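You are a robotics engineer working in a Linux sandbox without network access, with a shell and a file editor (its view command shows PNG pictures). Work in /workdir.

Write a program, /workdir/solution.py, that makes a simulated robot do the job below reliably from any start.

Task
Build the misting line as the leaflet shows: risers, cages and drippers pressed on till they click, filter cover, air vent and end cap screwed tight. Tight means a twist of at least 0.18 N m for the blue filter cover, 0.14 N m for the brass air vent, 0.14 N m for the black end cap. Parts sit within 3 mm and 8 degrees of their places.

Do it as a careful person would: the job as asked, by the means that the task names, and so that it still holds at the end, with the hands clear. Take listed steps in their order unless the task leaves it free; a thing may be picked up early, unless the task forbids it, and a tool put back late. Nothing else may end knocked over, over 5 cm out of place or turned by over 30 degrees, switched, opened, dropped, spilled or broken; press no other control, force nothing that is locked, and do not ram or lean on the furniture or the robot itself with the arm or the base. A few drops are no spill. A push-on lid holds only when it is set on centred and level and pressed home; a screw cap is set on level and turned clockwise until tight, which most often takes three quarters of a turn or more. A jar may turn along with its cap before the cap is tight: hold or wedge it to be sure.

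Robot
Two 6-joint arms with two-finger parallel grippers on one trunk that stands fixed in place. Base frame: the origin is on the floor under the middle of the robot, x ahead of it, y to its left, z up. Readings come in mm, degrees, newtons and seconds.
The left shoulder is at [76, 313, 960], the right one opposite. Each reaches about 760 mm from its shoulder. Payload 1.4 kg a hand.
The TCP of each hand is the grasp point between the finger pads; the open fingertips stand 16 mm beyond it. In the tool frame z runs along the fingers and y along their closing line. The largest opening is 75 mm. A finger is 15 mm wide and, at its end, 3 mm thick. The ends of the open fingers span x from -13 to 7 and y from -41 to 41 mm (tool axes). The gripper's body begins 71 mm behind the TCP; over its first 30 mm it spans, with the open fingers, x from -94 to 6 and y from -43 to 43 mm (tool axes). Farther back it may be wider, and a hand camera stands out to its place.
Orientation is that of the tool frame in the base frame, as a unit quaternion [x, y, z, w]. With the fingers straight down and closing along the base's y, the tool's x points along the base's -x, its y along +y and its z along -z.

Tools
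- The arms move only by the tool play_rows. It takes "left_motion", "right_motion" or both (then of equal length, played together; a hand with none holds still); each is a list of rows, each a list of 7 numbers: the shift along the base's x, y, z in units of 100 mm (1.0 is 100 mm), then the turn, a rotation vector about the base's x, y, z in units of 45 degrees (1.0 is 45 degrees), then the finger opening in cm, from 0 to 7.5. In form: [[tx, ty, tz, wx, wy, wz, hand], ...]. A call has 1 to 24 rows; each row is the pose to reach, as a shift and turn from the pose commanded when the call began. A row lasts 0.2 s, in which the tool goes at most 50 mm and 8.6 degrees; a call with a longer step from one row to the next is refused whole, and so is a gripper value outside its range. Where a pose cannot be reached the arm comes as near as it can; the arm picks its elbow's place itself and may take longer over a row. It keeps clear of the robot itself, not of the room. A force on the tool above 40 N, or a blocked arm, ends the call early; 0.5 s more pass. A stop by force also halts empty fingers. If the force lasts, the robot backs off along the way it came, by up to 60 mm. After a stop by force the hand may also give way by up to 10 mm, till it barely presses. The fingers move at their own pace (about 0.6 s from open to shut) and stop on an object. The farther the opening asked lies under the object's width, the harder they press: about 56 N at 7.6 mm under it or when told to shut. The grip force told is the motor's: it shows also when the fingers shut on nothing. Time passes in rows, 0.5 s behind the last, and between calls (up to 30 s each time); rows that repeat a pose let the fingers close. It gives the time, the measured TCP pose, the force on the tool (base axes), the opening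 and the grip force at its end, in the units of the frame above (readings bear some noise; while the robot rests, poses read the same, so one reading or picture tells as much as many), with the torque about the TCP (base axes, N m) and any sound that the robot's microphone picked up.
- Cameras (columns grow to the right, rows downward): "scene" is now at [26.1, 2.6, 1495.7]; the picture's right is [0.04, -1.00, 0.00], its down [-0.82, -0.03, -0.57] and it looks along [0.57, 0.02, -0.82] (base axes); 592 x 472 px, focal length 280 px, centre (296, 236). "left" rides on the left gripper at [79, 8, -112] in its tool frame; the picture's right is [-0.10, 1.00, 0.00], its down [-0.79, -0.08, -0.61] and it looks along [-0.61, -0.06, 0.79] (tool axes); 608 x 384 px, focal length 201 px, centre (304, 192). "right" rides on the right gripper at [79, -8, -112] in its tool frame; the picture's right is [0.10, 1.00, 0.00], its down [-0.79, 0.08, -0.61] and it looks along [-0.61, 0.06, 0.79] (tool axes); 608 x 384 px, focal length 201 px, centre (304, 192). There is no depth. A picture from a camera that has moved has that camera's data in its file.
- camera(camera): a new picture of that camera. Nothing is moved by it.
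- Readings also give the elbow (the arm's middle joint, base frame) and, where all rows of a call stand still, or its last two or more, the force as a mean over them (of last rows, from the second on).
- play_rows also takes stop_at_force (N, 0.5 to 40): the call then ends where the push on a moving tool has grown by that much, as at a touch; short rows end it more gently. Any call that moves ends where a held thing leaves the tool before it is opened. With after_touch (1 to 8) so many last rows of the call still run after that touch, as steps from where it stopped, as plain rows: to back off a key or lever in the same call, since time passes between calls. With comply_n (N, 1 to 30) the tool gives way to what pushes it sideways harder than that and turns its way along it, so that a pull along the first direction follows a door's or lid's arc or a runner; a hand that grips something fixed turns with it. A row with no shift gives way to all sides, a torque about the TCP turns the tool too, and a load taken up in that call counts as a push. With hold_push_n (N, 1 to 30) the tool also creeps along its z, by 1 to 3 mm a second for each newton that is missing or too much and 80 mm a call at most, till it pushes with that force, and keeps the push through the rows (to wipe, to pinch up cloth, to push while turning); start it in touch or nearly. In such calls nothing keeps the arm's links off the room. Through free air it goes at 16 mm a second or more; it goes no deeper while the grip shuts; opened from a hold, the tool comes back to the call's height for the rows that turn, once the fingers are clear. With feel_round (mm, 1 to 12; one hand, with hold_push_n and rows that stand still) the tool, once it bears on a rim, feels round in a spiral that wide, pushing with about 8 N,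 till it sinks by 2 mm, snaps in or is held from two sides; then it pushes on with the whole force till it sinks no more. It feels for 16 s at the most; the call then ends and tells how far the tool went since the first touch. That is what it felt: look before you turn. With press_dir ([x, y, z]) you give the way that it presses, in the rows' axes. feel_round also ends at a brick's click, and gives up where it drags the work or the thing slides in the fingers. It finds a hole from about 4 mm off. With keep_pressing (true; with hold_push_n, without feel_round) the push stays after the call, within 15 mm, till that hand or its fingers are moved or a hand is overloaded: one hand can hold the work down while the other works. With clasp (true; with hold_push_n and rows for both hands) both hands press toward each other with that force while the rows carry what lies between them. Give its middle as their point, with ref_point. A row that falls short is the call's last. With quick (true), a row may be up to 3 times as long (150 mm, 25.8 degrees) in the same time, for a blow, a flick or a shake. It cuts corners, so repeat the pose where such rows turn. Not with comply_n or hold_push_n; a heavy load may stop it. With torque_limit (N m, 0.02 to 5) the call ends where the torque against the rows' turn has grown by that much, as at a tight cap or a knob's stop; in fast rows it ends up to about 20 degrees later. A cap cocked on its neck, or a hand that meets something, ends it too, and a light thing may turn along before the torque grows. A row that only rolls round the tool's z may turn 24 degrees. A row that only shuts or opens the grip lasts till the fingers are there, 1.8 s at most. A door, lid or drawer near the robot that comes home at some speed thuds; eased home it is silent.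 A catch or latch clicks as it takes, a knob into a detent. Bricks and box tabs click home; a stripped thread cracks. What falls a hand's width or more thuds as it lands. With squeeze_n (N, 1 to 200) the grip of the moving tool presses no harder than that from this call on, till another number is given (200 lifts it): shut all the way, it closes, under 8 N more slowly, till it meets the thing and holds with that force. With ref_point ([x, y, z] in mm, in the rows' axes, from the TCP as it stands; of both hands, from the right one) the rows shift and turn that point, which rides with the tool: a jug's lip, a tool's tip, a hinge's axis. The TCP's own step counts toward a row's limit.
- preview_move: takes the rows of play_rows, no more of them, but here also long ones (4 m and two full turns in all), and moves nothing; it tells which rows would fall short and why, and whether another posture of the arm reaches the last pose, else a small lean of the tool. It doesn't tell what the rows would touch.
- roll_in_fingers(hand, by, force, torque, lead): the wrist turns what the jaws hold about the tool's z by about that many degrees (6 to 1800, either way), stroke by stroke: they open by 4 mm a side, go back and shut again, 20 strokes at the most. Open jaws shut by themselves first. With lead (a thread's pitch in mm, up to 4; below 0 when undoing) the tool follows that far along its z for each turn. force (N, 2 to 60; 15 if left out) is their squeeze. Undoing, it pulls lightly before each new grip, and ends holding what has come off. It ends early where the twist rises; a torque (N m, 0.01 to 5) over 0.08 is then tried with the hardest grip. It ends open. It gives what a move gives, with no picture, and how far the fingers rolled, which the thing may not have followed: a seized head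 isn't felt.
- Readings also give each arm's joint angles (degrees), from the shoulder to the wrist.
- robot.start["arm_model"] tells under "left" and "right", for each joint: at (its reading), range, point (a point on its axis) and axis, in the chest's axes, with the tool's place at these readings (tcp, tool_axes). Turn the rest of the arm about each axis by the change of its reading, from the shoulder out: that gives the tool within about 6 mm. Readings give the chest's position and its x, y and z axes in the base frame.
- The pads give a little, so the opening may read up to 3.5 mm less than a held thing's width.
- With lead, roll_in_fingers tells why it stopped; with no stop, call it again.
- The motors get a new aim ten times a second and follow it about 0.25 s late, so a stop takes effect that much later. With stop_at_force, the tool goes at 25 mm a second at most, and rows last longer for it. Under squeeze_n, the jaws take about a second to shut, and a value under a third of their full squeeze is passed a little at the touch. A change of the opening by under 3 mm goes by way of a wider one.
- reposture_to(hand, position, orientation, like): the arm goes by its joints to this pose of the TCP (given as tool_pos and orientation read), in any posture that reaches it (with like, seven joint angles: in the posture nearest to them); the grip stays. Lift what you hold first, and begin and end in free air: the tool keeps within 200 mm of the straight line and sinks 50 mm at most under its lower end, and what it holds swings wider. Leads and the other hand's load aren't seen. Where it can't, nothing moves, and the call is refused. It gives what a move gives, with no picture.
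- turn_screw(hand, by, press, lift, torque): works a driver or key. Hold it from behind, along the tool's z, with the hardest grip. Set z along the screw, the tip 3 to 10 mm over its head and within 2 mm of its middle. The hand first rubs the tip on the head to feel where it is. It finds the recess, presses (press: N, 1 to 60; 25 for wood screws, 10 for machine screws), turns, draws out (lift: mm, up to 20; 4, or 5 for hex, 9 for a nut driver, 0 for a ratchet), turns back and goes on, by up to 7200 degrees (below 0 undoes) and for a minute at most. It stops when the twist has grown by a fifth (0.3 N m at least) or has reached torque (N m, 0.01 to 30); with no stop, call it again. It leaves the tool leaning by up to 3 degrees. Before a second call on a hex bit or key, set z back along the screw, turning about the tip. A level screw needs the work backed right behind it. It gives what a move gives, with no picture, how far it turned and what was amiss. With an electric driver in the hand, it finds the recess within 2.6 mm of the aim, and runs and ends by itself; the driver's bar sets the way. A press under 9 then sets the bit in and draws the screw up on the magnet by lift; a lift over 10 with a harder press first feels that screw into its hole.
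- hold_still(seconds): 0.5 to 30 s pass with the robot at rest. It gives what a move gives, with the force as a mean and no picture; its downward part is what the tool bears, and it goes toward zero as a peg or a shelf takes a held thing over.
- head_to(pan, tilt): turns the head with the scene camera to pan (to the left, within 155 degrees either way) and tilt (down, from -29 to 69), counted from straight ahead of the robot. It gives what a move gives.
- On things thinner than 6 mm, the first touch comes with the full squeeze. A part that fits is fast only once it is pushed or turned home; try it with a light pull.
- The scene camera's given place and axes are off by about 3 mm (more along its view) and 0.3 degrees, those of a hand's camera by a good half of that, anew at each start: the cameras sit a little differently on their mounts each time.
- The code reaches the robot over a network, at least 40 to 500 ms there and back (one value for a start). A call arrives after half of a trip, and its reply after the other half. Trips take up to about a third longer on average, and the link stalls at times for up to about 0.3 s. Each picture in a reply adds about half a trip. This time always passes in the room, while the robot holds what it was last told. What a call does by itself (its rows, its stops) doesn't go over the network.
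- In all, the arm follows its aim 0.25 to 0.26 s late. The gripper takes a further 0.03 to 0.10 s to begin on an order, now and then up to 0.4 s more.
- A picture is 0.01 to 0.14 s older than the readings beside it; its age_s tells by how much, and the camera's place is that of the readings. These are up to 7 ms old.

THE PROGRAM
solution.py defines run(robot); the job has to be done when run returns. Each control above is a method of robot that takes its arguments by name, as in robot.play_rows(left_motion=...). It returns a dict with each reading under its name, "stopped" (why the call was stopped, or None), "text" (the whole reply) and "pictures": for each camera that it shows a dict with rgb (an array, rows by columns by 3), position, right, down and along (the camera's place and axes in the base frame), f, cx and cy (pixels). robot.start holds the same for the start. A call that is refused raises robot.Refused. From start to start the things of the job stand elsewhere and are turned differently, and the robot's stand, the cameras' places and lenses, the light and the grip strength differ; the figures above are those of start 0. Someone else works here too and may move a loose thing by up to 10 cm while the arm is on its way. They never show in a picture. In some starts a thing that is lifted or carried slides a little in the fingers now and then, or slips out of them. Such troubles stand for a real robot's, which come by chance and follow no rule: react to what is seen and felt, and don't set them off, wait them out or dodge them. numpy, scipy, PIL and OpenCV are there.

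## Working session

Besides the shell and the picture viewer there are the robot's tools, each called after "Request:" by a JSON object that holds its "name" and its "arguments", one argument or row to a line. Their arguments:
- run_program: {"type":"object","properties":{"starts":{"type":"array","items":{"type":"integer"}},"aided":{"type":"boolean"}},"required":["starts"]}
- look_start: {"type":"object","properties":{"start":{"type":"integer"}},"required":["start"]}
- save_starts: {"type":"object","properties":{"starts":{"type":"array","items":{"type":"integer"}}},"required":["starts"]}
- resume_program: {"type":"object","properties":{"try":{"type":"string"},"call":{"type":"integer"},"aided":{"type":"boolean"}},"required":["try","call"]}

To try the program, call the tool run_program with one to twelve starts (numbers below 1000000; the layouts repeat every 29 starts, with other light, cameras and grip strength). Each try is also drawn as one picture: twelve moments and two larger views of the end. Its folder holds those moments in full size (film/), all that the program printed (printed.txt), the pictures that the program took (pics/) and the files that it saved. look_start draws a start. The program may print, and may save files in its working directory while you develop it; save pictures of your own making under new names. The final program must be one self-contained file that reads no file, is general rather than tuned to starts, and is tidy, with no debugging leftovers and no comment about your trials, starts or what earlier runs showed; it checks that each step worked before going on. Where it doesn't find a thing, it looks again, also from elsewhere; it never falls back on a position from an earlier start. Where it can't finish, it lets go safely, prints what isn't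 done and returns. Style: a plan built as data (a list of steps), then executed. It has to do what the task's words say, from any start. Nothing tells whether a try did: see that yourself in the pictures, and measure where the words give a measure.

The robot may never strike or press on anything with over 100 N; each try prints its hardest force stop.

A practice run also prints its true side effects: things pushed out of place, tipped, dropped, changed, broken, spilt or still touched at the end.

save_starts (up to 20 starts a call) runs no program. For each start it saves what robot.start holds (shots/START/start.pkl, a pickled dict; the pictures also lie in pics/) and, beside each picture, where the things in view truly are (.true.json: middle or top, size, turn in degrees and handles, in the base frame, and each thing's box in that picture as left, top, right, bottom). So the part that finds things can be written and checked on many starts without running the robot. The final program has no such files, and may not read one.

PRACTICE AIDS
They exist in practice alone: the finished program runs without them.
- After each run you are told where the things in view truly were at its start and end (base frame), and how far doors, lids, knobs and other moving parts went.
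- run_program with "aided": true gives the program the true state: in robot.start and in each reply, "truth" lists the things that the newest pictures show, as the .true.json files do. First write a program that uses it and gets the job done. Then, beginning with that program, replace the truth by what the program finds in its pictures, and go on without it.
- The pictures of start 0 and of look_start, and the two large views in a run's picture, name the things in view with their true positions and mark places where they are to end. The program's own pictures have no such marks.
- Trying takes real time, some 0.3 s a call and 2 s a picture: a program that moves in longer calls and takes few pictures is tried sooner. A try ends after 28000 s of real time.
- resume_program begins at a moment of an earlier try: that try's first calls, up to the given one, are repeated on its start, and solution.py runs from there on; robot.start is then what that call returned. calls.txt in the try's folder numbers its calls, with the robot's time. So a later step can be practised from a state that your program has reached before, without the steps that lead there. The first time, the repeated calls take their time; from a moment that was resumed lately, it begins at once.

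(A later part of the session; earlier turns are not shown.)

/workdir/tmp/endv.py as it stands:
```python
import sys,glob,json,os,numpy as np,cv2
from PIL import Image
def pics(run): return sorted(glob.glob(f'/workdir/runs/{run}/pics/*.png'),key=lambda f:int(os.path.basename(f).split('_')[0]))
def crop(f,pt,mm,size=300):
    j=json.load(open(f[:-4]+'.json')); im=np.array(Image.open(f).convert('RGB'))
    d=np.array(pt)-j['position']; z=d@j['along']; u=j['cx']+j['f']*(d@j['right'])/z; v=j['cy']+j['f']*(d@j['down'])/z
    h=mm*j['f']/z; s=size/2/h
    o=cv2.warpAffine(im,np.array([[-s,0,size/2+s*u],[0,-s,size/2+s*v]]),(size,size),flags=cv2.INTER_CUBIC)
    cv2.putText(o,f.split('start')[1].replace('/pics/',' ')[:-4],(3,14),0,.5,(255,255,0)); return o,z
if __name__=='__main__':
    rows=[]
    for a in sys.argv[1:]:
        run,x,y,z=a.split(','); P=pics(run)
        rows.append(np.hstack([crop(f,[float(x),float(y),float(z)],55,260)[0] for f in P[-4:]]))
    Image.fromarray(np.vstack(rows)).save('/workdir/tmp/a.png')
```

Request:
{"name": "run_program", "arguments": {
  "starts": [6016,6017,6018,6019,6020,6021,6022,6023,6024,6025,6026,6027]
}}

```text
start 6016: the program ran to its end; ended at 2404 s after 1423 calls; force stops 0; side effects: none; picture: runs/053_start6016/film.png
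truly, at the start (base frame, mm): orange nozzle middle [497.0, -86.0, 768.0], turned -56.0 degrees; white spinner middle [380.0, 65.0, 745.0], turned -73.0 degrees; orange nozzle middle [521.0, -122.0, 768.0], turned -56.0 degrees; white spinner middle [430.0, 102.0, 745.0], turned -86.0 degrees; orange nozzle middle [545.0, -158.0, 768.0], turned -56.0 degrees; white spinner middle [428.0, -29.0, 745.0], turned -69.0 degrees; filter screen middle [534.0, 362.0, 775.0], turned -89.0 degrees; rubber seal middle [486.0, 278.0, 758.0], turned -83.0 degrees; green riser middle [503.0, 85.0, 790.0], turned -104.0 degrees; grey cage middle [503.0, -288.0, 761.0], turned -82.0 degrees; yellow riser middle [524.0, 172.0, 790.0], turned -104.0 degrees; grey cage middle [722.0, -277.0, 761.0], turned -125.0 degrees; blue riser middle [514.0, 129.0, 790.0], turned -104.0 degrees; grey cage middle [579.0, -229.0, 761.0], turned -89.0 degrees; red dripper middle [492.0, 41.0, 764.0], turned -104.0 degrees; red dripper middle [481.0, -2.0, 764.0], turned -104.0 degrees
truly, at the end (base frame, mm): orange nozzle middle [625.0, 100.0, 881.0], turned -33.0 degrees; white spinner middle [625.0, 101.0, 892.0], turned -56.0 degrees; orange nozzle middle [625.0, 40.0, 881.0], turned -40.0 degrees; orange nozzle middle [625.0, -20.0, 881.0], turned -46.0 degrees; white spinner middle [626.0, 40.0, 892.0], turned -53.0 degrees; rubber seal middle [625.0, 229.0, 797.0], turned -87.0 degrees; green riser middle [625.0, 100.0, 833.0], turned -98.0 degrees; grey cage middle [625.0, 100.0, 888.0], turned -46.0 degrees; yellow riser middle [625.0, 40.0, 833.0], turned -113.0 degrees; grey cage middle [625.0, 40.0, 888.0], turned -95.0 degrees; blue riser middle [625.0, -20.0, 833.0], turned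 -121.0 degrees; grey cage middle [625.0, -20.0, 888.0], turned -71.0 degrees; red dripper middle [625.0, -115.0, 807.0], turned -137.0 degrees; red dripper middle [625.0, -73.0, 807.0], turned -118.0 degrees; blue filter cover middle [625.0, 230.0, 839.0], turned -147.0 degrees; brass air vent middle [625.0, 158.0, 814.0], turned -71.0 degrees
seal: the seal doesn't go in
The misting line is built.

start 6017: the program ran to its end; ended at 2095 s after 1167 calls; force stops 0; side effects: none; picture: runs/053_start6017/film.png
truly, at the start (base frame, mm): orange nozzle middle [502.0, -125.0, 768.0], turned -58.0 degrees; white spinner middle [446.0, 89.0, 745.0], turned -88.0 degrees; orange nozzle middle [525.0, -161.0, 768.0], turned -58.0 degrees; white spinner middle [408.0, 37.0, 745.0], turned -121.0 degrees; orange nozzle middle [548.0, -197.0, 768.0], turned -58.0 degrees; white spinner middle [423.0, -6.0, 745.0], turned -74.0 degrees; filter screen middle [463.0, 361.0, 775.0], turned -108.0 degrees; rubber seal middle [461.0, 276.0, 758.0], turned -121.0 degrees; green riser middle [517.0, 72.0, 790.0], turned -97.0 degrees; grey cage middle [433.0, -268.0, 761.0], turned -120.0 degrees; yellow riser middle [527.0, 161.0, 790.0], turned -97.0 degrees; grey cage middle [558.0, -292.0, 761.0], turned -62.0 degrees; blue riser middle [522.0, 117.0, 790.0], turned -97.0 degrees; grey cage middle [613.0, -273.0, 761.0], turned -69.0 degrees; red dripper middle [512.0, 27.0, 764.0], turned -97.0 degrees; red dripper middle [506.0, -18.0, 764.0], turned -97.0 degrees
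truly, at the end (base frame, mm): orange nozzle middle [626.0, 100.0, 881.0], turned -33.0 degrees; white spinner middle [626.0, -20.0, 892.0], turned -107.0 degrees; orange nozzle middle [626.0, 40.0, 881.0], turned -36.0 degrees; white spinner middle [626.0, 41.0, 892.0], turned -108.0 degrees; orange nozzle middle [626.0, -20.0, 881.0], turned -35.0 degrees; white spinner middle [626.0, 100.0, 892.0], turned -53.0 degrees; rubber seal middle [624.0, 231.0, 797.0], turned -125.0 degrees; green riser middle [625.0, 100.0, 833.0], turned -91.0 degrees; grey cage middle [625.0, 100.0, 888.0], turned -82.0 degrees; yellow riser middle [625.0, 40.0, 833.0], turned -104.0 degrees; grey cage middle [625.0, 40.0, 888.0], turned -31.0 degrees; blue riser middle [625.0, -20.0, 833.0], turned -112.0 degrees; grey cage middle [625.0, -20.0, 888.0], turned -36.0 degrees; red dripper middle [625.0, -115.0, 807.0], turned -122.0 degrees; red dripper middle [625.0, -73.0, 807.0], turned -105.0 degrees; blue filter cover middle [625.0, 230.0, 839.0], turned -115.0 degrees
blue cage: the cage isn't where it was
The misting line is built.

start 6018: the program ran to its end; ended at 2063 s after 1138 calls; force stops 0; side effects: none; picture: runs/053_start6018/film.png
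truly, at the start (base frame, mm): orange nozzle middle [530.0, -120.0, 768.0], turned -93.0 degrees; white spinner middle [458.0, 18.0, 745.0], turned -75.0 degrees; orange nozzle middle [528.0, -163.0, 768.0], turned -93.0 degrees; white spinner middle [398.0, 23.0, 745.0], turned -83.0 degrees; orange nozzle middle [525.0, -206.0, 768.0], turned -93.0 degrees; white spinner middle [395.0, 76.0, 745.0], turned -70.0 degrees; filter screen middle [498.0, 313.0, 775.0], turned -68.0 degrees; rubber seal middle [499.0, 248.0, 758.0], turned -100.0 degrees; green riser middle [513.0, 80.0, 790.0], turned -86.0 degrees; grey cage middle [444.0, -187.0, 761.0], turned -116.0 degrees; yellow riser middle [507.0, 170.0, 790.0], turned -86.0 degrees; grey cage middle [519.0, -289.0, 761.0], turned -71.0 degrees; blue riser middle [510.0, 125.0, 790.0], turned -86.0 degrees; red dripper middle [516.0, 35.0, 764.0], turned -86.0 degrees; red dripper middle [520.0, -10.0, 764.0], turned -86.0 degrees; blue filter cover middle [607.0, 327.0, 779.0], turned -97.0 degrees
truly, at the end (base frame, mm): orange nozzle middle [626.0, 100.0, 881.0], turned -73.0 degrees; white spinner middle [625.0, -21.0, 892.0], turned -85.0 degrees; orange nozzle middle [625.0, 40.0, 881.0], turned -76.0 degrees; white spinner middle [626.0, 101.0, 892.0], turned -63.0 degrees; orange nozzle middle [625.0, -21.0, 881.0], turned -76.0 degrees; white spinner middle [626.0, 40.0, 892.0], turned -62.0 degrees; rubber seal middle [625.0, 230.0, 797.0], turned -107.0 degrees; green riser middle [625.0, 100.0, 833.0], turned -80.0 degrees; grey cage middle [625.0, 100.0, 888.0], turned -83.0 degrees; yellow riser middle [625.0, 40.0, 833.0], turned -95.0 degrees; grey cage middle [625.0, 40.0, 888.0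], turned -43.0 degrees; blue riser middle [625.0, -20.0, 833.0], turned -106.0 degrees; grey cage middle [625.0, -20.0, 888.0], turned -120.0 degrees; red dripper middle [625.0, -115.0, 807.0], turned -116.0 degrees; red dripper middle [625.0, -73.0, 807.0], turned -97.0 degrees; blue filter cover middle [625.0, 230.0, 839.0], turned -120.0 degrees
The misting line is built.

start 6019: the program ran to its end; ended at 1975 s after 1094 calls; force stops 0; side effects: none; picture: runs/053_start6019/film.png
truly, at the start (base frame, mm): orange nozzle middle [526.0, -102.0, 768.0], turned -88.0 degrees; white spinner middle [391.0, 30.0, 745.0], turned -75.0 degrees; orange nozzle middle [528.0, -145.0, 768.0], turned -88.0 degrees; white spinner middle [410.0, 87.0, 745.0], turned -64.0 degrees; orange nozzle middle [530.0, -188.0, 768.0], turned -88.0 degrees; white spinner middle [456.0, 44.0, 745.0], turned -77.0 degrees; filter screen middle [506.0, 335.0, 775.0], turned -80.0 degrees; rubber seal middle [543.0, 249.0, 758.0], turned -92.0 degrees; green riser middle [527.0, 88.0, 790.0], turned -96.0 degrees; grey cage middle [478.0, -248.0, 761.0], turned -117.0 degrees; yellow riser middle [536.0, 178.0, 790.0], turned -96.0 degrees; grey cage middle [535.0, -283.0, 761.0], turned -87.0 degrees; blue riser middle [532.0, 133.0, 790.0], turned -96.0 degrees; grey cage middle [690.0, -219.0, 761.0], turned -68.0 degrees; red dripper middle [523.0, 43.0, 764.0], turned -96.0 degrees; red dripper middle [518.0, -2.0, 764.0], turned -96.0 degrees
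truly, at the end (base frame, mm): orange nozzle middle [625.0, 100.0, 881.0], turned -68.0 degrees; white spinner middle [625.0, 100.0, 892.0], turned -56.0 degrees; orange nozzle middle [626.0, 40.0, 881.0], turned -69.0 degrees; white spinner middle [625.0, 40.0, 892.0], turned -61.0 degrees; orange nozzle middle [626.0, -20.0, 881.0], turned -74.0 degrees; white spinner middle [626.0, -20.0, 892.0], turned -91.0 degrees; rubber seal middle [625.0, 229.0, 797.0], turned -38.0 degrees; green riser middle [625.0, 100.0, 833.0], turned -91.0 degrees; grey cage middle [625.0, 100.0, 888.0], turned -83.0 degrees; yellow riser middle [625.0, 40.0, 833.0], turned -106.0 degrees; grey cage middle [625.0, 40.0, 888.0], turned -58.0 degrees; blue riser middle [625.0, -20.0, 833.0], turned -111.0 degrees; grey cage middle [625.0, -20.0, 888.0], turned -73.0 degrees; red dripper middle [625.0, -115.0, 807.0], turned -121.0 degrees; red dripper middle [625.0, -73.0, 807.0], turned -106.0 degrees; blue filter cover middle [625.0, 230.0, 839.0], turned -126.0 degrees
The misting line is built.

start 6020: the program ran to its end; ended at 2040 s after 1039 calls; force stops 0; side effects: none; picture: runs/053_start6020/film.png
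truly, at the start (base frame, mm): orange nozzle middle [500.0, -108.0, 768.0], turned -87.0 degrees; white spinner middle [394.0, 100.0, 745.0], turned -93.0 degrees; orange nozzle middle [502.0, -151.0, 768.0], turned -87.0 degrees; white spinner middle [426.0, 24.0, 745.0], turned -72.0 degrees; orange nozzle middle [505.0, -194.0, 768.0], turned -87.0 degrees; white spinner middle [403.0, -69.0, 745.0], turned -72.0 degrees; filter screen middle [604.0, 378.0, 775.0], turned -72.0 degrees; rubber seal middle [464.0, 287.0, 758.0], turned -96.0 degrees; green riser middle [523.0, 86.0, 790.0], turned -99.0 degrees; grey cage middle [415.0, -194.0, 761.0], turned -96.0 degrees; yellow riser middle [538.0, 175.0, 790.0], turned -99.0 degrees; grey cage middle [550.0, -268.0, 761.0], turned -116.0 degrees; blue riser middle [530.0, 130.0, 790.0], turned -99.0 degrees; grey cage middle [676.0, -283.0, 761.0], turned -96.0 degrees; red dripper middle [516.0, 41.0, 764.0], turned -99.0 degrees; red dripper middle [509.0, -3.0, 764.0], turned -99.0 degrees
truly, at the end (base frame, mm): orange nozzle middle [626.0, 100.0, 881.0], turned -64.0 degrees; white spinner middle [685.0, -4.0, 747.0], turned -31.0 degrees; orange nozzle middle [626.0, 40.0, 881.0], turned -64.0 degrees; white spinner middle [626.0, 40.0, 892.0], turned -60.0 degrees; orange nozzle middle [626.0, -20.0, 881.0], turned -74.0 degrees; white spinner middle [626.0, 100.0, 892.0], turned -45.0 degrees; rubber seal middle [625.0, 230.0, 797.0], turned -101.0 degrees; green riser middle [625.0, 100.0, 833.0], turned -96.0 degrees; grey cage middle [415.0, -194.0, 761.0], turned -96.0 degrees; yellow riser middle [625.0, 40.0, 833.0], turned -110.0 degrees; grey cage middle [550.0, -268.0, 761.0], turned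 -116.0 degrees; blue riser middle [625.0, -20.0, 833.0], turned -116.0 degrees; grey cage middle [676.0, -283.0, 761.0], turned -96.0 degrees; red dripper middle [625.0, -115.0, 807.0], turned -159.0 degrees; red dripper middle [625.0, -73.0, 807.0], turned -111.0 degrees; blue filter cover middle [625.0, 230.0, 839.0], turned -122.0 degrees
yellow spinner: the spinner doesn't sit in its place
yellow spinner: the spinner isn't where it was
yellow spinner: the spinner isn't where it was
blue spinner: no way to bring a spinner to its place
blue spinner: no way to bring a spinner to its place
blue spinner: no way to bring a spinner to its place
blue spinner: no way to bring a spinner to its place
blue spinner: no way to bring a spinner to its place
blue spinner: no way to bring a spinner to its place
blue spinner: no way to bring a spinner to its place
blue spinner: no way to bring a spinner to its place
blue spinner: no way to bring a spinner to its place
Not done: blue spinner, green cage, yellow cage, blue cage

start 6021: the program ran to its end; ended at 1971 s after 1015 calls; force stops 0; side effects: none; picture: runs/053_start6021/film.png
truly, at the start (base frame, mm): orange nozzle middle [499.0, -85.0, 768.0], turned -57.0 degrees; white spinner middle [463.0, 79.0, 745.0], turned -59.0 degrees; orange nozzle middle [522.0, -121.0, 768.0], turned -57.0 degrees; white spinner middle [462.0, -17.0, 745.0], turned -108.0 degrees; orange nozzle middle [546.0, -157.0, 768.0], turned -57.0 degrees; white spinner middle [398.0, -16.0, 745.0], turned -111.0 degrees; filter screen middle [545.0, 369.0, 775.0], turned -58.0 degrees; rubber seal middle [519.0, 277.0, 758.0], turned -103.0 degrees; green riser middle [537.0, 100.0, 790.0], turned -100.0 degrees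; grey cage middle [472.0, -257.0, 761.0], turned -51.0 degrees; yellow riser middle [552.0, 188.0, 790.0], turned -100.0 degrees; grey cage middle [585.0, -248.0, 761.0], turned -77.0 degrees; blue riser middle [545.0, 144.0, 790.0], turned -100.0 degrees; grey cage middle [672.0, -226.0, 761.0], turned -68.0 degrees; red dripper middle [530.0, 55.0, 764.0], turned -100.0 degrees; red dripper middle [522.0, 11.0, 764.0], turned -100.0 degrees
truly, at the end (base frame, mm): orange nozzle middle [626.0, 40.0, 881.0], turned -41.0 degrees; white spinner middle [626.0, 39.0, 892.0], turned -56.0 degrees; orange nozzle middle [626.0, 100.0, 881.0], turned -34.0 degrees; white spinner middle [626.0, -19.0, 892.0], turned -117.0 degrees; orange nozzle middle [625.0, -20.0, 881.0], turned -48.0 degrees; white spinner middle [626.0, 100.0, 892.0], turned -88.0 degrees; rubber seal middle [625.0, 229.0, 797.0], turned -107.0 degrees; green riser middle [625.0, 100.0, 833.0], turned -97.0 degrees; grey cage middle [625.0, 100.0, 888.0], turned -16.0 degrees; yellow riser middle [625.0, 40.0, 833.0], turned -112.0 degrees; grey cage middle [625.0, 40.0, 888.0], turned -51.0 degrees; blue riser middle [625.0, -20.0, 833.0], turned -116.0 degrees; grey cage middle [625.0, -20.0, 888.0], turned -60.0 degrees; red dripper middle [625.0, -115.0, 807.0], turned -126.0 degrees; red dripper middle [625.0, -73.0, 807.0], turned -111.0 degrees; blue filter cover middle [625.0, 230.0, 839.0], turned -105.0 degrees
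The misting line is built.

start 6022: the program ran to its end; ended at 1999 s after 984 calls; force stops 0; side effects: none; picture: runs/053_start6022/film.png
truly, at the start (base frame, mm): orange nozzle middle [493.0, -86.0, 768.0], turned -70.0 degrees; white spinner middle [434.0, 90.0, 745.0], turned -119.0 degrees; orange nozzle middle [508.0, -126.0, 768.0], turned -70.0 degrees; white spinner middle [456.0, -21.0, 745.0], turned -77.0 degrees; orange nozzle middle [522.0, -167.0, 768.0], turned -70.0 degrees; white spinner middle [399.0, 32.0, 745.0], turned -64.0 degrees; filter screen middle [433.0, 324.0, 775.0], turned -71.0 degrees; rubber seal middle [529.0, 280.0, 758.0], turned -77.0 degrees; green riser middle [509.0, 97.0, 790.0], turned -93.0 degrees; grey cage middle [533.0, -287.0, 761.0], turned -111.0 degrees; yellow riser middle [514.0, 187.0, 790.0], turned -93.0 degrees; grey cage middle [717.0, -302.0, 761.0], turned -83.0 degrees; blue riser middle [512.0, 142.0, 790.0], turned -93.0 degrees; grey cage middle [618.0, -262.0, 761.0], turned -123.0 degrees; red dripper middle [507.0, 52.0, 764.0], turned -93.0 degrees; red dripper middle [504.0, 7.0, 764.0], turned -93.0 degrees
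truly, at the end (base frame, mm): orange nozzle middle [626.0, 40.0, 881.0], turned -54.0 degrees; white spinner middle [626.0, 40.0, 892.0], turned -115.0 degrees; orange nozzle middle [626.0, 100.0, 881.0], turned -47.0 degrees; orange nozzle middle [626.0, -20.0, 881.0], turned -60.0 degrees; white spinner middle [626.0, 100.0, 892.0], turned -24.0 degrees; rubber seal middle [624.0, 229.0, 797.0], turned -82.0 degrees; green riser middle [625.0, 100.0, 833.0], turned -89.0 degrees; grey cage middle [625.0, 100.0, 888.0], turned -77.0 degrees; yellow riser middle [625.0, 40.0, 833.0], turned -105.0 degrees; grey cage middle [625.0, 40.0, 888.0], turned -50.0 degrees; blue riser middle [625.0, -20.0, 833.0], turned -111.0 degrees; grey cage middle [625.0, -20.0, 888.0], turned -100.0 degrees; red dripper middle [625.0, -115.0, 807.0], turned -120.0 degrees; red dripper middle [625.0, -73.0, 807.0], turned -106.0 degrees; blue filter cover middle [625.0, 230.0, 839.0], turned -128.0 degrees; brass air vent middle [625.0, 158.0, 814.0], turned -68.0 degrees
green spinner: the spinner isn't where it was
green spinner: the spinner isn't where it was
The misting line is built.

start 6023: the program ran to its end; ended at 2083 s after 997 calls; force stops 0; side effects: none; picture: runs/053_start6023/film.png
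truly, at the start (base frame, mm): orange nozzle middle [512.0, -107.0, 768.0], turned -97.0 degrees; white spinner middle [553.0, -8.0, 745.0], turned -72.0 degrees; orange nozzle middle [507.0, -150.0, 768.0], turned -97.0 degrees; white spinner middle [383.0, 79.0, 745.0], turned -84.0 degrees; orange nozzle middle [502.0, -192.0, 768.0], turned -97.0 degrees; white spinner middle [410.0, -88.0, 745.0], turned -116.0 degrees; filter screen middle [493.0, 331.0, 775.0], turned -77.0 degrees; rubber seal middle [467.0, 254.0, 758.0], turned -107.0 degrees; green riser middle [495.0, 79.0, 790.0], turned -95.0 degrees; grey cage middle [435.0, -250.0, 761.0], turned -120.0 degrees; yellow riser middle [503.0, 168.0, 790.0], turned -95.0 degrees; grey cage middle [595.0, -238.0, 761.0], turned -97.0 degrees; blue riser middle [499.0, 123.0, 790.0], turned -95.0 degrees; grey cage middle [662.0, -239.0, 761.0], turned -88.0 degrees; red dripper middle [491.0, 34.0, 764.0], turned -95.0 degrees; red dripper middle [487.0, -11.0, 764.0], turned -95.0 degrees
truly, at the end (base frame, mm): orange nozzle middle [625.0, 99.0, 881.0], turned -74.0 degrees; white spinner middle [626.0, -20.0, 892.0], turned -77.0 degrees; orange nozzle middle [626.0, 40.0, 881.0], turned -75.0 degrees; white spinner middle [626.0, 40.0, 892.0], turned -73.0 degrees; orange nozzle middle [625.0, -20.0, 881.0], turned -84.0 degrees; white spinner middle [626.0, 99.0, 892.0], turned -88.0 degrees; rubber seal middle [625.0, 230.0, 797.0], turned -108.0 degrees; green riser middle [625.0, 100.0, 833.0], turned -89.0 degrees; grey cage middle [625.0, 100.0, 888.0], turned -82.0 degrees; yellow riser middle [625.0, 40.0, 833.0], turned -104.0 degrees; grey cage middle [625.0, -20.0, 888.0], turned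 -77.0 degrees; blue riser middle [625.0, -20.0, 833.0], turned -112.0 degrees; grey cage middle [625.0, 40.0, 888.0], turned -62.0 degrees; red dripper middle [625.0, -115.0, 807.0], turned -122.0 degrees; red dripper middle [625.0, -73.0, 807.0], turned -108.0 degrees; blue filter cover middle [625.0, 230.0, 839.0], turned -121.0 degrees
end cap: the end cap isn't where it was
The misting line is built.

start 6024: the program ran to its end; ended at 1817 s after 953 calls; force stops 0; side effects: none; picture: runs/053_start6024/film.png
truly, at the start (base frame, mm): orange nozzle middle [457.0, -129.0, 768.0], turned -95.0 degrees; white spinner middle [346.0, 91.0, 745.0], turned -115.0 degrees; orange nozzle middle [453.0, -171.0, 768.0], turned -95.0 degrees; white spinner middle [377.0, 9.0, 745.0], turned -68.0 degrees; orange nozzle middle [449.0, -214.0, 768.0], turned -95.0 degrees; white spinner middle [331.0, -65.0, 745.0], turned -111.0 degrees; filter screen middle [369.0, 263.0, 775.0], turned -119.0 degrees; rubber seal middle [439.0, 222.0, 758.0], turned -89.0 degrees; green riser middle [480.0, 45.0, 790.0], turned -80.0 degrees; grey cage middle [358.0, -216.0, 761.0], turned -126.0 degrees; yellow riser middle [463.0, 133.0, 790.0], turned -80.0 degrees; grey cage middle [644.0, -230.0, 761.0], turned -60.0 degrees; blue riser middle [472.0, 89.0, 790.0], turned -80.0 degrees; grey cage middle [553.0, -329.0, 761.0], turned -95.0 degrees; red dripper middle [488.0, 0.0, 764.0], turned -80.0 degrees; red dripper middle [496.0, -44.0, 764.0], turned -80.0 degrees
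truly, at the end (base frame, mm): orange nozzle middle [576.0, 50.0, 881.0], turned -74.0 degrees; white spinner middle [574.0, -70.0, 892.0], turned -148.0 degrees; orange nozzle middle [574.0, -70.0, 881.0], turned -87.0 degrees; white spinner middle [576.0, -10.0, 892.0], turned -82.0 degrees; orange nozzle middle [576.0, -10.0, 881.0], turned -77.0 degrees; white spinner middle [576.0, 50.0, 892.0], turned -84.0 degrees; rubber seal middle [576.0, 180.0, 797.0], turned -92.0 degrees; green riser middle [575.0, 50.0, 833.0], turned -74.0 degrees; grey cage middle [575.0, 50.0, 888.0], turned -92.0 degrees; yellow riser middle [575.0, -10.0, 833.0], turned -97.0 degrees; grey cage middle [575.0, -70.0, 888.0], turned -41.0 degrees; blue riser middle [575.0, -70.0, 833.0], turned -99.0 degrees; grey cage middle [575.0, -10.0, 888.0], turned -63.0 degrees; red dripper middle [575.0, -165.0, 807.0], turned -156.0 degrees; red dripper middle [575.0, -123.0, 807.0], turned -91.0 degrees; blue filter cover middle [575.0, 180.0, 839.0], turned -120.0 degrees
The misting line is built.

start 6025: the program ran to its end; ended at 2146 s after 1025 calls; force stops 0; side effects: none; picture: runs/053_start6025/film.png
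truly, at the start (base frame, mm): orange nozzle middle [493.0, -92.0, 768.0], turned -75.0 degrees; white spinner middle [378.0, 102.0, 745.0], turned -91.0 degrees; orange nozzle middle [504.0, -134.0, 768.0], turned -75.0 degrees; white spinner middle [447.0, 140.0, 745.0], turned -82.0 degrees; orange nozzle middle [515.0, -175.0, 768.0], turned -75.0 degrees; white spinner middle [381.0, -19.0, 745.0], turned -81.0 degrees; filter screen middle [413.0, 229.0, 775.0], turned -88.0 degrees; rubber seal middle [503.0, 272.0, 758.0], turned -111.0 degrees; green riser middle [507.0, 71.0, 790.0], turned -87.0 degrees; grey cage middle [421.0, -190.0, 761.0], turned -97.0 degrees; yellow riser middle [502.0, 161.0, 790.0], turned -87.0 degrees; grey cage middle [540.0, -303.0, 761.0], turned -124.0 degrees; blue riser middle [505.0, 116.0, 790.0], turned -87.0 degrees; grey cage middle [734.0, -295.0, 761.0], turned -92.0 degrees; red dripper middle [509.0, 26.0, 764.0], turned -87.0 degrees; red dripper middle [512.0, -19.0, 764.0], turned -87.0 degrees
truly, at the end (base frame, mm): orange nozzle middle [625.0, 40.0, 881.0], turned -57.0 degrees; white spinner middle [626.0, 40.0, 892.0], turned -83.0 degrees; orange nozzle middle [625.0, 101.0, 881.0], turned -50.0 degrees; white spinner middle [626.0, -19.0, 892.0], turned -105.0 degrees; orange nozzle middle [625.0, -20.0, 881.0], turned -63.0 degrees; white spinner middle [626.0, 101.0, 892.0], turned -56.0 degrees; rubber seal middle [624.0, 230.0, 797.0], turned -115.0 degrees; green riser middle [625.0, 100.0, 833.0], turned -80.0 degrees; grey cage middle [625.0, 100.0, 888.0], turned -63.0 degrees; yellow riser middle [625.0, 40.0, 833.0], turned -96.0 degrees; grey cage middle [625.0, 40.0, 888.0], turned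 -93.0 degrees; blue riser middle [625.0, -20.0, 833.0], turned -106.0 degrees; grey cage middle [625.0, -20.0, 888.0], turned -66.0 degrees; red dripper middle [625.0, -115.0, 807.0], turned -111.0 degrees; red dripper middle [625.0, -73.0, 807.0], turned -98.0 degrees; blue filter cover middle [625.0, 230.0, 839.0], turned -73.0 degrees
The misting line is built.

start 6026: the program ran to its end; ended at 2582 s after 1197 calls; force stops 0; side effects: none; picture: runs/053_start6026/film.png
truly, at the start (base frame, mm): orange nozzle middle [517.0, -62.0, 768.0], turned -105.0 degrees; white spinner middle [444.0, 110.0, 745.0], turned -106.0 degrees; orange nozzle middle [506.0, -104.0, 768.0], turned -105.0 degrees; white spinner middle [425.0, 48.0, 745.0], turned -89.0 degrees; orange nozzle middle [495.0, -145.0, 768.0], turned -105.0 degrees; white spinner middle [442.0, -24.0, 745.0], turned -89.0 degrees; filter screen middle [554.0, 304.0, 775.0], turned -104.0 degrees; rubber seal middle [413.0, 195.0, 758.0], turned -123.0 degrees; green riser middle [536.0, 97.0, 790.0], turned -96.0 degrees; grey cage middle [477.0, -299.0, 761.0], turned -65.0 degrees; yellow riser middle [546.0, 186.0, 790.0], turned -96.0 degrees; grey cage middle [710.0, -288.0, 761.0], turned -54.0 degrees; blue riser middle [541.0, 142.0, 790.0], turned -96.0 degrees; grey cage middle [641.0, -280.0, 761.0], turned -57.0 degrees; red dripper middle [532.0, 52.0, 764.0], turned -96.0 degrees; red dripper middle [527.0, 7.0, 764.0], turned -96.0 degrees
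truly, at the end (base frame, mm): orange nozzle middle [625.0, -19.0, 881.0], turned -107.0 degrees; white spinner middle [625.0, -19.0, 892.0], turned -125.0 degrees; orange nozzle middle [626.0, 100.0, 881.0], turned -82.0 degrees; white spinner middle [626.0, 40.0, 892.0], turned -79.0 degrees; white spinner middle [626.0, 100.0, 892.0], turned -67.0 degrees; rubber seal middle [624.0, 230.0, 797.0], turned -114.0 degrees; green riser middle [625.0, 100.0, 833.0], turned -94.0 degrees; grey cage middle [625.0, 100.0, 888.0], turned -30.0 degrees; yellow riser middle [625.0, 40.0, 833.0], turned -108.0 degrees; grey cage middle [625.0, -20.0, 888.0], turned 75.0 degrees; blue riser middle [625.0, -20.0, 833.0], turned -112.0 degrees; grey cage middle [625.0, 40.0, 888.0], turned -28.0 degrees; red dripper middle [625.0, -115.0, 807.0], turned -121.0 degrees; red dripper middle [625.0, -73.0, 807.0], turned -106.0 degrees; blue filter cover middle [625.0, 230.0, 839.0], turned -95.0 degrees; brass air vent middle [625.0, 158.0, 814.0], turned -66.0 degrees
end cap: the end cap doesn't go home
yellow cage: the right arm was stopped: stopped in row 9 (right hand): the held thing left the tool; the commanded pose is now the measured one
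blue cage: the cage isn't between the fingers
The misting line is built.

start 6027: the program ran to its end; ended at 1945 s after 987 calls; force stops 0; side effects: none; picture: runs/053_start6027/film.png
truly, at the start (base frame, mm): orange nozzle middle [519.0, -89.0, 768.0], turned -102.0 degrees; white spinner middle [392.0, 44.0, 745.0], turned -99.0 degrees; orange nozzle middle [510.0, -132.0, 768.0], turned -102.0 degrees; white spinner middle [383.0, 89.0, 745.0], turned -78.0 degrees; orange nozzle middle [501.0, -174.0, 768.0], turned -102.0 degrees; white spinner middle [554.0, 47.0, 745.0], turned -68.0 degrees; filter screen middle [574.0, 309.0, 775.0], turned -118.0 degrees; rubber seal middle [505.0, 249.0, 758.0], turned -108.0 degrees; green riser middle [500.0, 75.0, 790.0], turned -89.0 degrees; grey cage middle [471.0, -240.0, 761.0], turned -94.0 degrees; yellow riser middle [498.0, 165.0, 790.0], turned -89.0 degrees; grey cage middle [540.0, -240.0, 761.0], turned -123.0 degrees; blue riser middle [499.0, 120.0, 790.0], turned -89.0 degrees; grey cage middle [675.0, -285.0, 761.0], turned -105.0 degrees; red dripper middle [502.0, 30.0, 764.0], turned -89.0 degrees; red dripper middle [503.0, -15.0, 764.0], turned -89.0 degrees
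truly, at the end (base frame, mm): orange nozzle middle [625.0, -20.0, 881.0], turned -98.0 degrees; white spinner middle [626.0, 100.0, 892.0], turned -80.0 degrees; orange nozzle middle [626.0, 100.0, 881.0], turned -79.0 degrees; white spinner middle [625.0, 40.0, 892.0], turned -68.0 degrees; orange nozzle middle [625.0, 40.0, 881.0], turned -79.0 degrees; white spinner middle [626.0, -20.0, 892.0], turned -95.0 degrees; rubber seal middle [624.0, 229.0, 797.0], turned -109.0 degrees; green riser middle [625.0, 100.0, 833.0], turned -82.0 degrees; grey cage middle [625.0, 100.0, 888.0], turned -60.0 degrees; yellow riser middle [625.0, 40.0, 833.0], turned -98.0 degrees; grey cage middle [625.0, 40.0, 888.0], turned -98.0 degrees; blue riser middle [625.0, -20.0, 833.0], turned -97.0 degrees; grey cage middle [625.0, -20.0, 888.0], turned -80.0 degrees; red dripper middle [625.0, -115.0, 807.0], turned -112.0 degrees; red dripper middle [625.0, -73.0, 807.0], turned -100.0 degrees; blue filter cover middle [625.0, 230.0, 839.0], turned -105.0 degrees
The misting line is built.
```

```bash
cd /workdir && cmp solution.py tmp/final_v7.py && echo same && python3 tmp/endv.py 053_start6016,625,-20,885 053_start6022,625,-20,885 053_start6026,625,40,885 053_start6026,625,-20,885; ls tmp/*.png -lt | head -3; cat runs/053_start6020/printed.txt | head -60; ls runs/053_start6020 runs/053_start6020/pics | head -80
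```

```text
same
-rw-r--r-- 1 agent agent 1221520 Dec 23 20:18 tmp/a.png
-rw-r--r-- 1 agent agent  298970 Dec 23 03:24 tmp/b.png
-rw-r--r-- 1 agent agent  775861 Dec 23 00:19 tmp/005_start22.png
yellow spinner: the spinner doesn't sit in its place
yellow spinner: the spinner isn't where it was
yellow spinner: the spinner isn't where it was
blue spinner: no way to bring a spinner to its place
blue spinner: no way to bring a spinner to its place
blue spinner: no way to bring a spinner to its place
blue spinner: no way to bring a spinner to its place
blue spinner: no way to bring a spinner to its place
blue spinner: no way to bring a spinner to its place
blue spinner: no way to bring a spinner to its place
blue spinner: no way to bring a spinner to its place
blue spinner: no way to bring a spinner to its place
Not done: blue spinner, green cage, yellow cage, blue cage
runs/053_start6020:
calls.txt
film
film.png
pics
printed.txt
solution.py

runs/053_start6020/pics:
000_left.json
000_left.png
000_right.json
000_right.png
000_scene.json
000_scene.png
005_scene.json
005_scene.png
008_left.json
008_left.png
010_left.json
010_left.png
013_left.json
013_left.png
017_right.json
017_right.png
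020_right.json
020_right.png
022_right.json
022_right.png
026_left.json
026_left.png
034_left.json
034_left.png
040_left.json
040_left.png
044_left.json
044_left.png
047_left.json
047_left.png
068_left.json
068_left.png
087_left.json
087_left.png
1012_left.json
1012_left.png
1019_left.json
1019_left.png
1023_left.json
1023_left.png
1025_left.json
1025_left.png
1027_left.json
1027_left.png
1029_left.json
1029_left.png
1031_left.json
1031_left.png
1036_left.json
1036_left.png
1041_left.json
1041_left.png
1044_left.json
1044_left.png
104_left.json
104_left.png
1050_left.json
1050_left.png
1055_left.json
1055_left.png
1059_left.json
1059_left.png
1062_scene.json
1062_scene.png
1064_right.json
1064_right.png
1067_left.json
1067_left.png
1070_scene.json
1070_scene.png
1072_right.json
```

View /workdir/tmp/a.png

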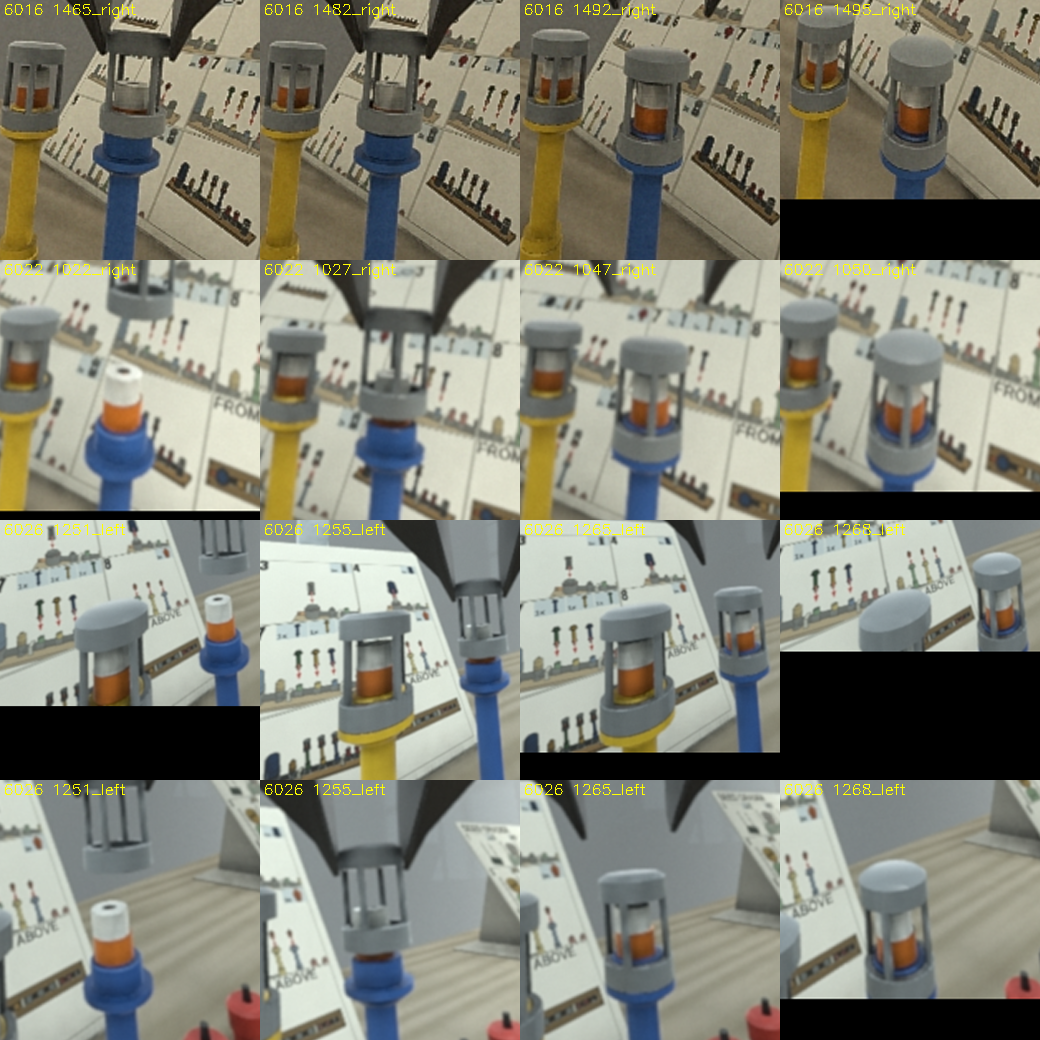

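```bash
cd /workdir && cat tmp/endv.py | head -40; wc -l solution.py; tail -150 runs/053_start6020/calls.txt | cut -c1-170 | head -5; wc -l runs/053_start6020/calls.txt
```

```text
import sys,glob,json,os,numpy as np,cv2
from PIL import Image
def pics(run): return sorted(glob.glob(f'/workdir/runs/{run}/pics/*.png'),key=lambda f:int(os.path.basename(f).split('_')[0]))
def crop(f,pt,mm,size=300):
    j=json.load(open(f[:-4]+'.json')); im=np.array(Image.open(f).convert('RGB'))
    d=np.array(pt)-j['position']; z=d@j['along']; u=j['cx']+j['f']*(d@j['right'])/z; v=j['cy']+j['f']*(d@j['down'])/z
    h=mm*j['f']/z; s=size/2/h
    o=cv2.warpAffine(im,np.array([[-s,0,size/2+s*u],[0,-s,size/2+s*v]]),(size,size),flags=cv2.INTER_CUBIC)
    cv2.putText(o,f.split('start')[1].replace('/pics/',' ')[:-4],(3,14),0,.5,(255,255,0)); return o,z
if __name__=='__main__':
    rows=[]
    for a in sys.argv[1:]:
        run,x,y,z=a.split(','); P=pics(run)
        rows.append(np.hstack([crop(f,[float(x),float(y),float(z)],55,260)[0] for f in P[-4:]]))
    Image.fromarray(np.vstack(rows)).save('/workdir/tmp/a.png')
2050 solution.py
890 1772.3 s play_rows
891 1772.5 s camera
892 1774.4 s play_rows
893 1777.4 s play_rows
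894 1777.6 s camera
1039 runs/053_start6020/calls.txt
```

```bash
cd /workdir && cat tmp/endc.py | head -30; python3 tmp/endc.py 053 6016,625,230 6017,625,230 6018,625,230 6019,625,230 6021,625,230 6022,625,230 6023,625,230 6024,575,180 6025,625,230 6026,625,230 6027,625,230
```

```text
import sys,re; sys.path.insert(0,'/workdir/tmp')
from endv import *
def best(run,pt,first):
    out=None
    for f in pics(run):
        if 'scene' in f: continue
        j=json.load(open(f[:-4]+'.json')); d=np.array(pt)-j['position']; z=d@j['along']
        if z<60 or np.linalg.norm(d)>first: continue
        u=j['cx']+j['f']*(d@j['right'])/z; v=j['cy']+j['f']*(d@j['down'])/z
        if 50<u<558 and 30<v<215: out=f
    return out
ims=[]
for a in sys.argv[2:]:
    s,x,y=a.split(','); run=f'{sys.argv[1]}_start{s}'; x=float(x); y=float(y)
    for pt in ([x,y-400,800],[x,y-72,812]):
        f=best(run,pt,210) or best(run,pt,330); ims.append(crop(f,pt,42,200)[0])
while len(ims)%6: ims.append(0*ims[0])
Image.fromarray(np.vstack([np.hstack(ims[i:i+6]) for i in range(0,len(ims),6)])).save('/workdir/tmp/a.png')
```

View /workdir/tmp/a.png

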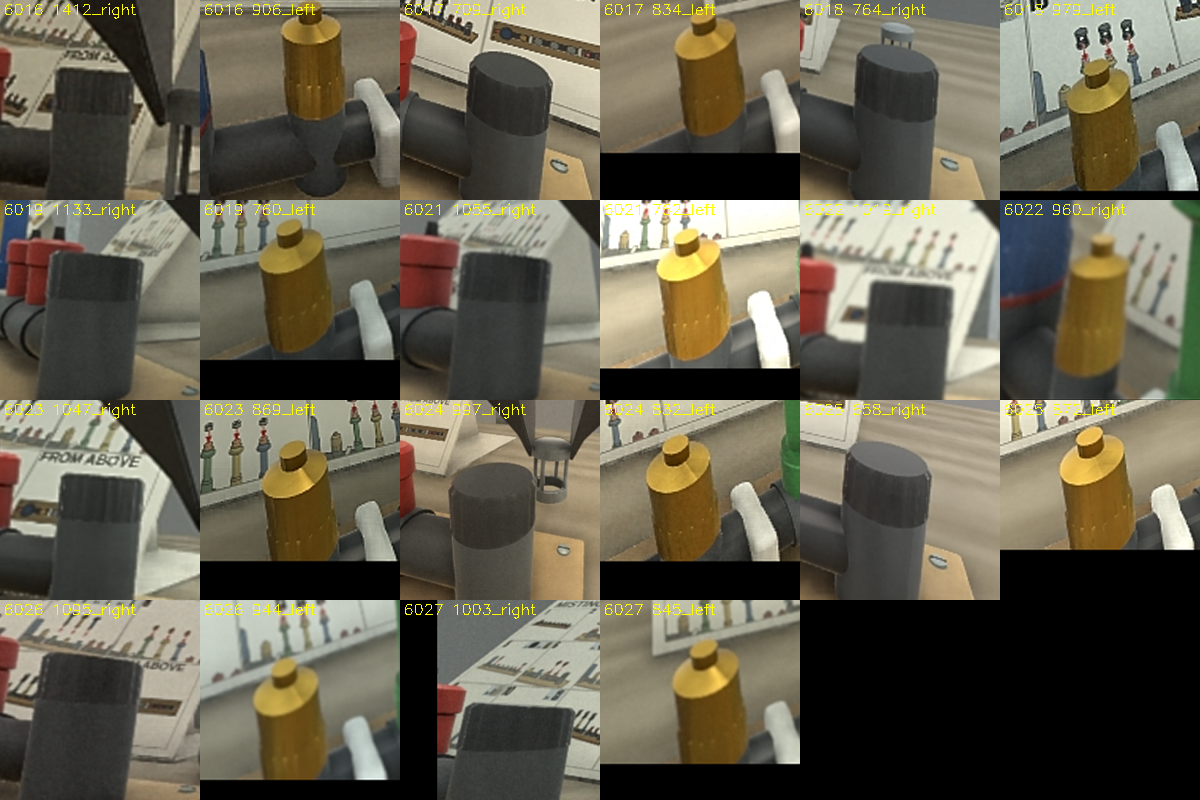

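```bash
cd /workdir && ls runs/053_start6020/pics/*.png | xargs -n1 basename | sort -n | tr '\n' ' ' | cut -c1-4000; echo; grep -n "spinner" solution.py | head -60
```

```text
000_left.png 000_right.png 000_scene.png 005_scene.png 008_left.png 010_left.png 013_left.png 017_right.png 020_right.png 022_right.png 026_left.png 034_left.png 040_left.png 044_left.png 047_left.png 068_left.png 087_left.png 104_left.png 119_left.png 129_left.png 134_left.png 137_left.png 144_left.png 153_left.png 156_left.png 160_left.png 165_left.png 170_left.png 172_left.png 178_left.png 183_left.png 187_left.png 193_left.png 212_left.png 228_left.png 233_left.png 245_left.png 273_left.png 314_left.png 343_left.png 346_right.png 353_right.png 358_right.png 361_right.png 365_right.png 371_right.png 375_right.png 386_right.png 423_right.png 473_right.png 506_right.png 510_left.png 516_left.png 520_left.png 523_left.png 525_left.png 532_left.png 536_left.png 543_left.png 564_left.png 588_left.png 612_left.png 636_left.png 660_left.png 688_left.png 692_right.png 698_right.png 702_right.png 705_right.png 710_right.png 723_right.png 726_right.png 733_right.png 739_right.png 742_right.png 746_right.png 756_right.png 760_left.png 766_left.png 771_left.png 774_left.png 776_left.png 786_left.png 788_left.png 794_left.png 801_left.png 804_left.png 806_left.png 816_left.png 821_right.png 827_right.png 831_right.png 834_right.png 837_right.png 847_right.png 851_left.png 858_left.png 864_left.png 867_left.png 870_left.png 880_left.png 884_left.png 886_left.png 891_left.png 897_left.png 900_left.png 904_left.png 912_left.png 916_left.png 919_right.png 926_right.png 931_right.png 935_right.png 937_right.png 941_right.png 945_right.png 949_left.png 954_left.png 958_left.png 961_left.png 966_left.png 973_left.png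 977_left.png 979_left.png 984_left.png 989_left.png 992_left.png 996_left.png 1012_left.png 1019_left.png 1023_left.png 1025_left.png 1027_left.png 1029_left.png 1031_left.png 1036_left.png 1041_left.png 1044_left.png 1050_left.png 1055_left.png 1059_left.png 1062_scene.png 1064_right.png 1067_left.png 1070_scene.png 1072_right.png 1074_right.png 1077_scene.png 1079_right.png 1082_left.png 1085_left.png 1087_left.png 1090_right.png 1092_right.png 1094_right.png 1096_right.png 1098_right.png 1100_right.png 1102_right.png 1104_right.png 1106_right.png 

281:    "spinner": [Lathe(WHITE, [(3.05, 0), (7.6, 0), (7.6, 10.1, shade(WHITE, 0.76)), (3.05, 10.1),
293:LOOSE = ["cover", "vent", "screen"] + ["cage"] * 3 + ["end cap"] + ["spinner"] * 3
294:REVERSIBLE = ("seal", "screen", "spinner")
302:         "nozzle": (15.2, 16.2), "spinner": (5.2, 15.3), "cage": (35, 29.4)}
2041:    *[Step(f"{colour} spinner", "spinner", f"{colour} nozzle", 0, 28.1, 20, LAY) for colour in COLOURS],
```

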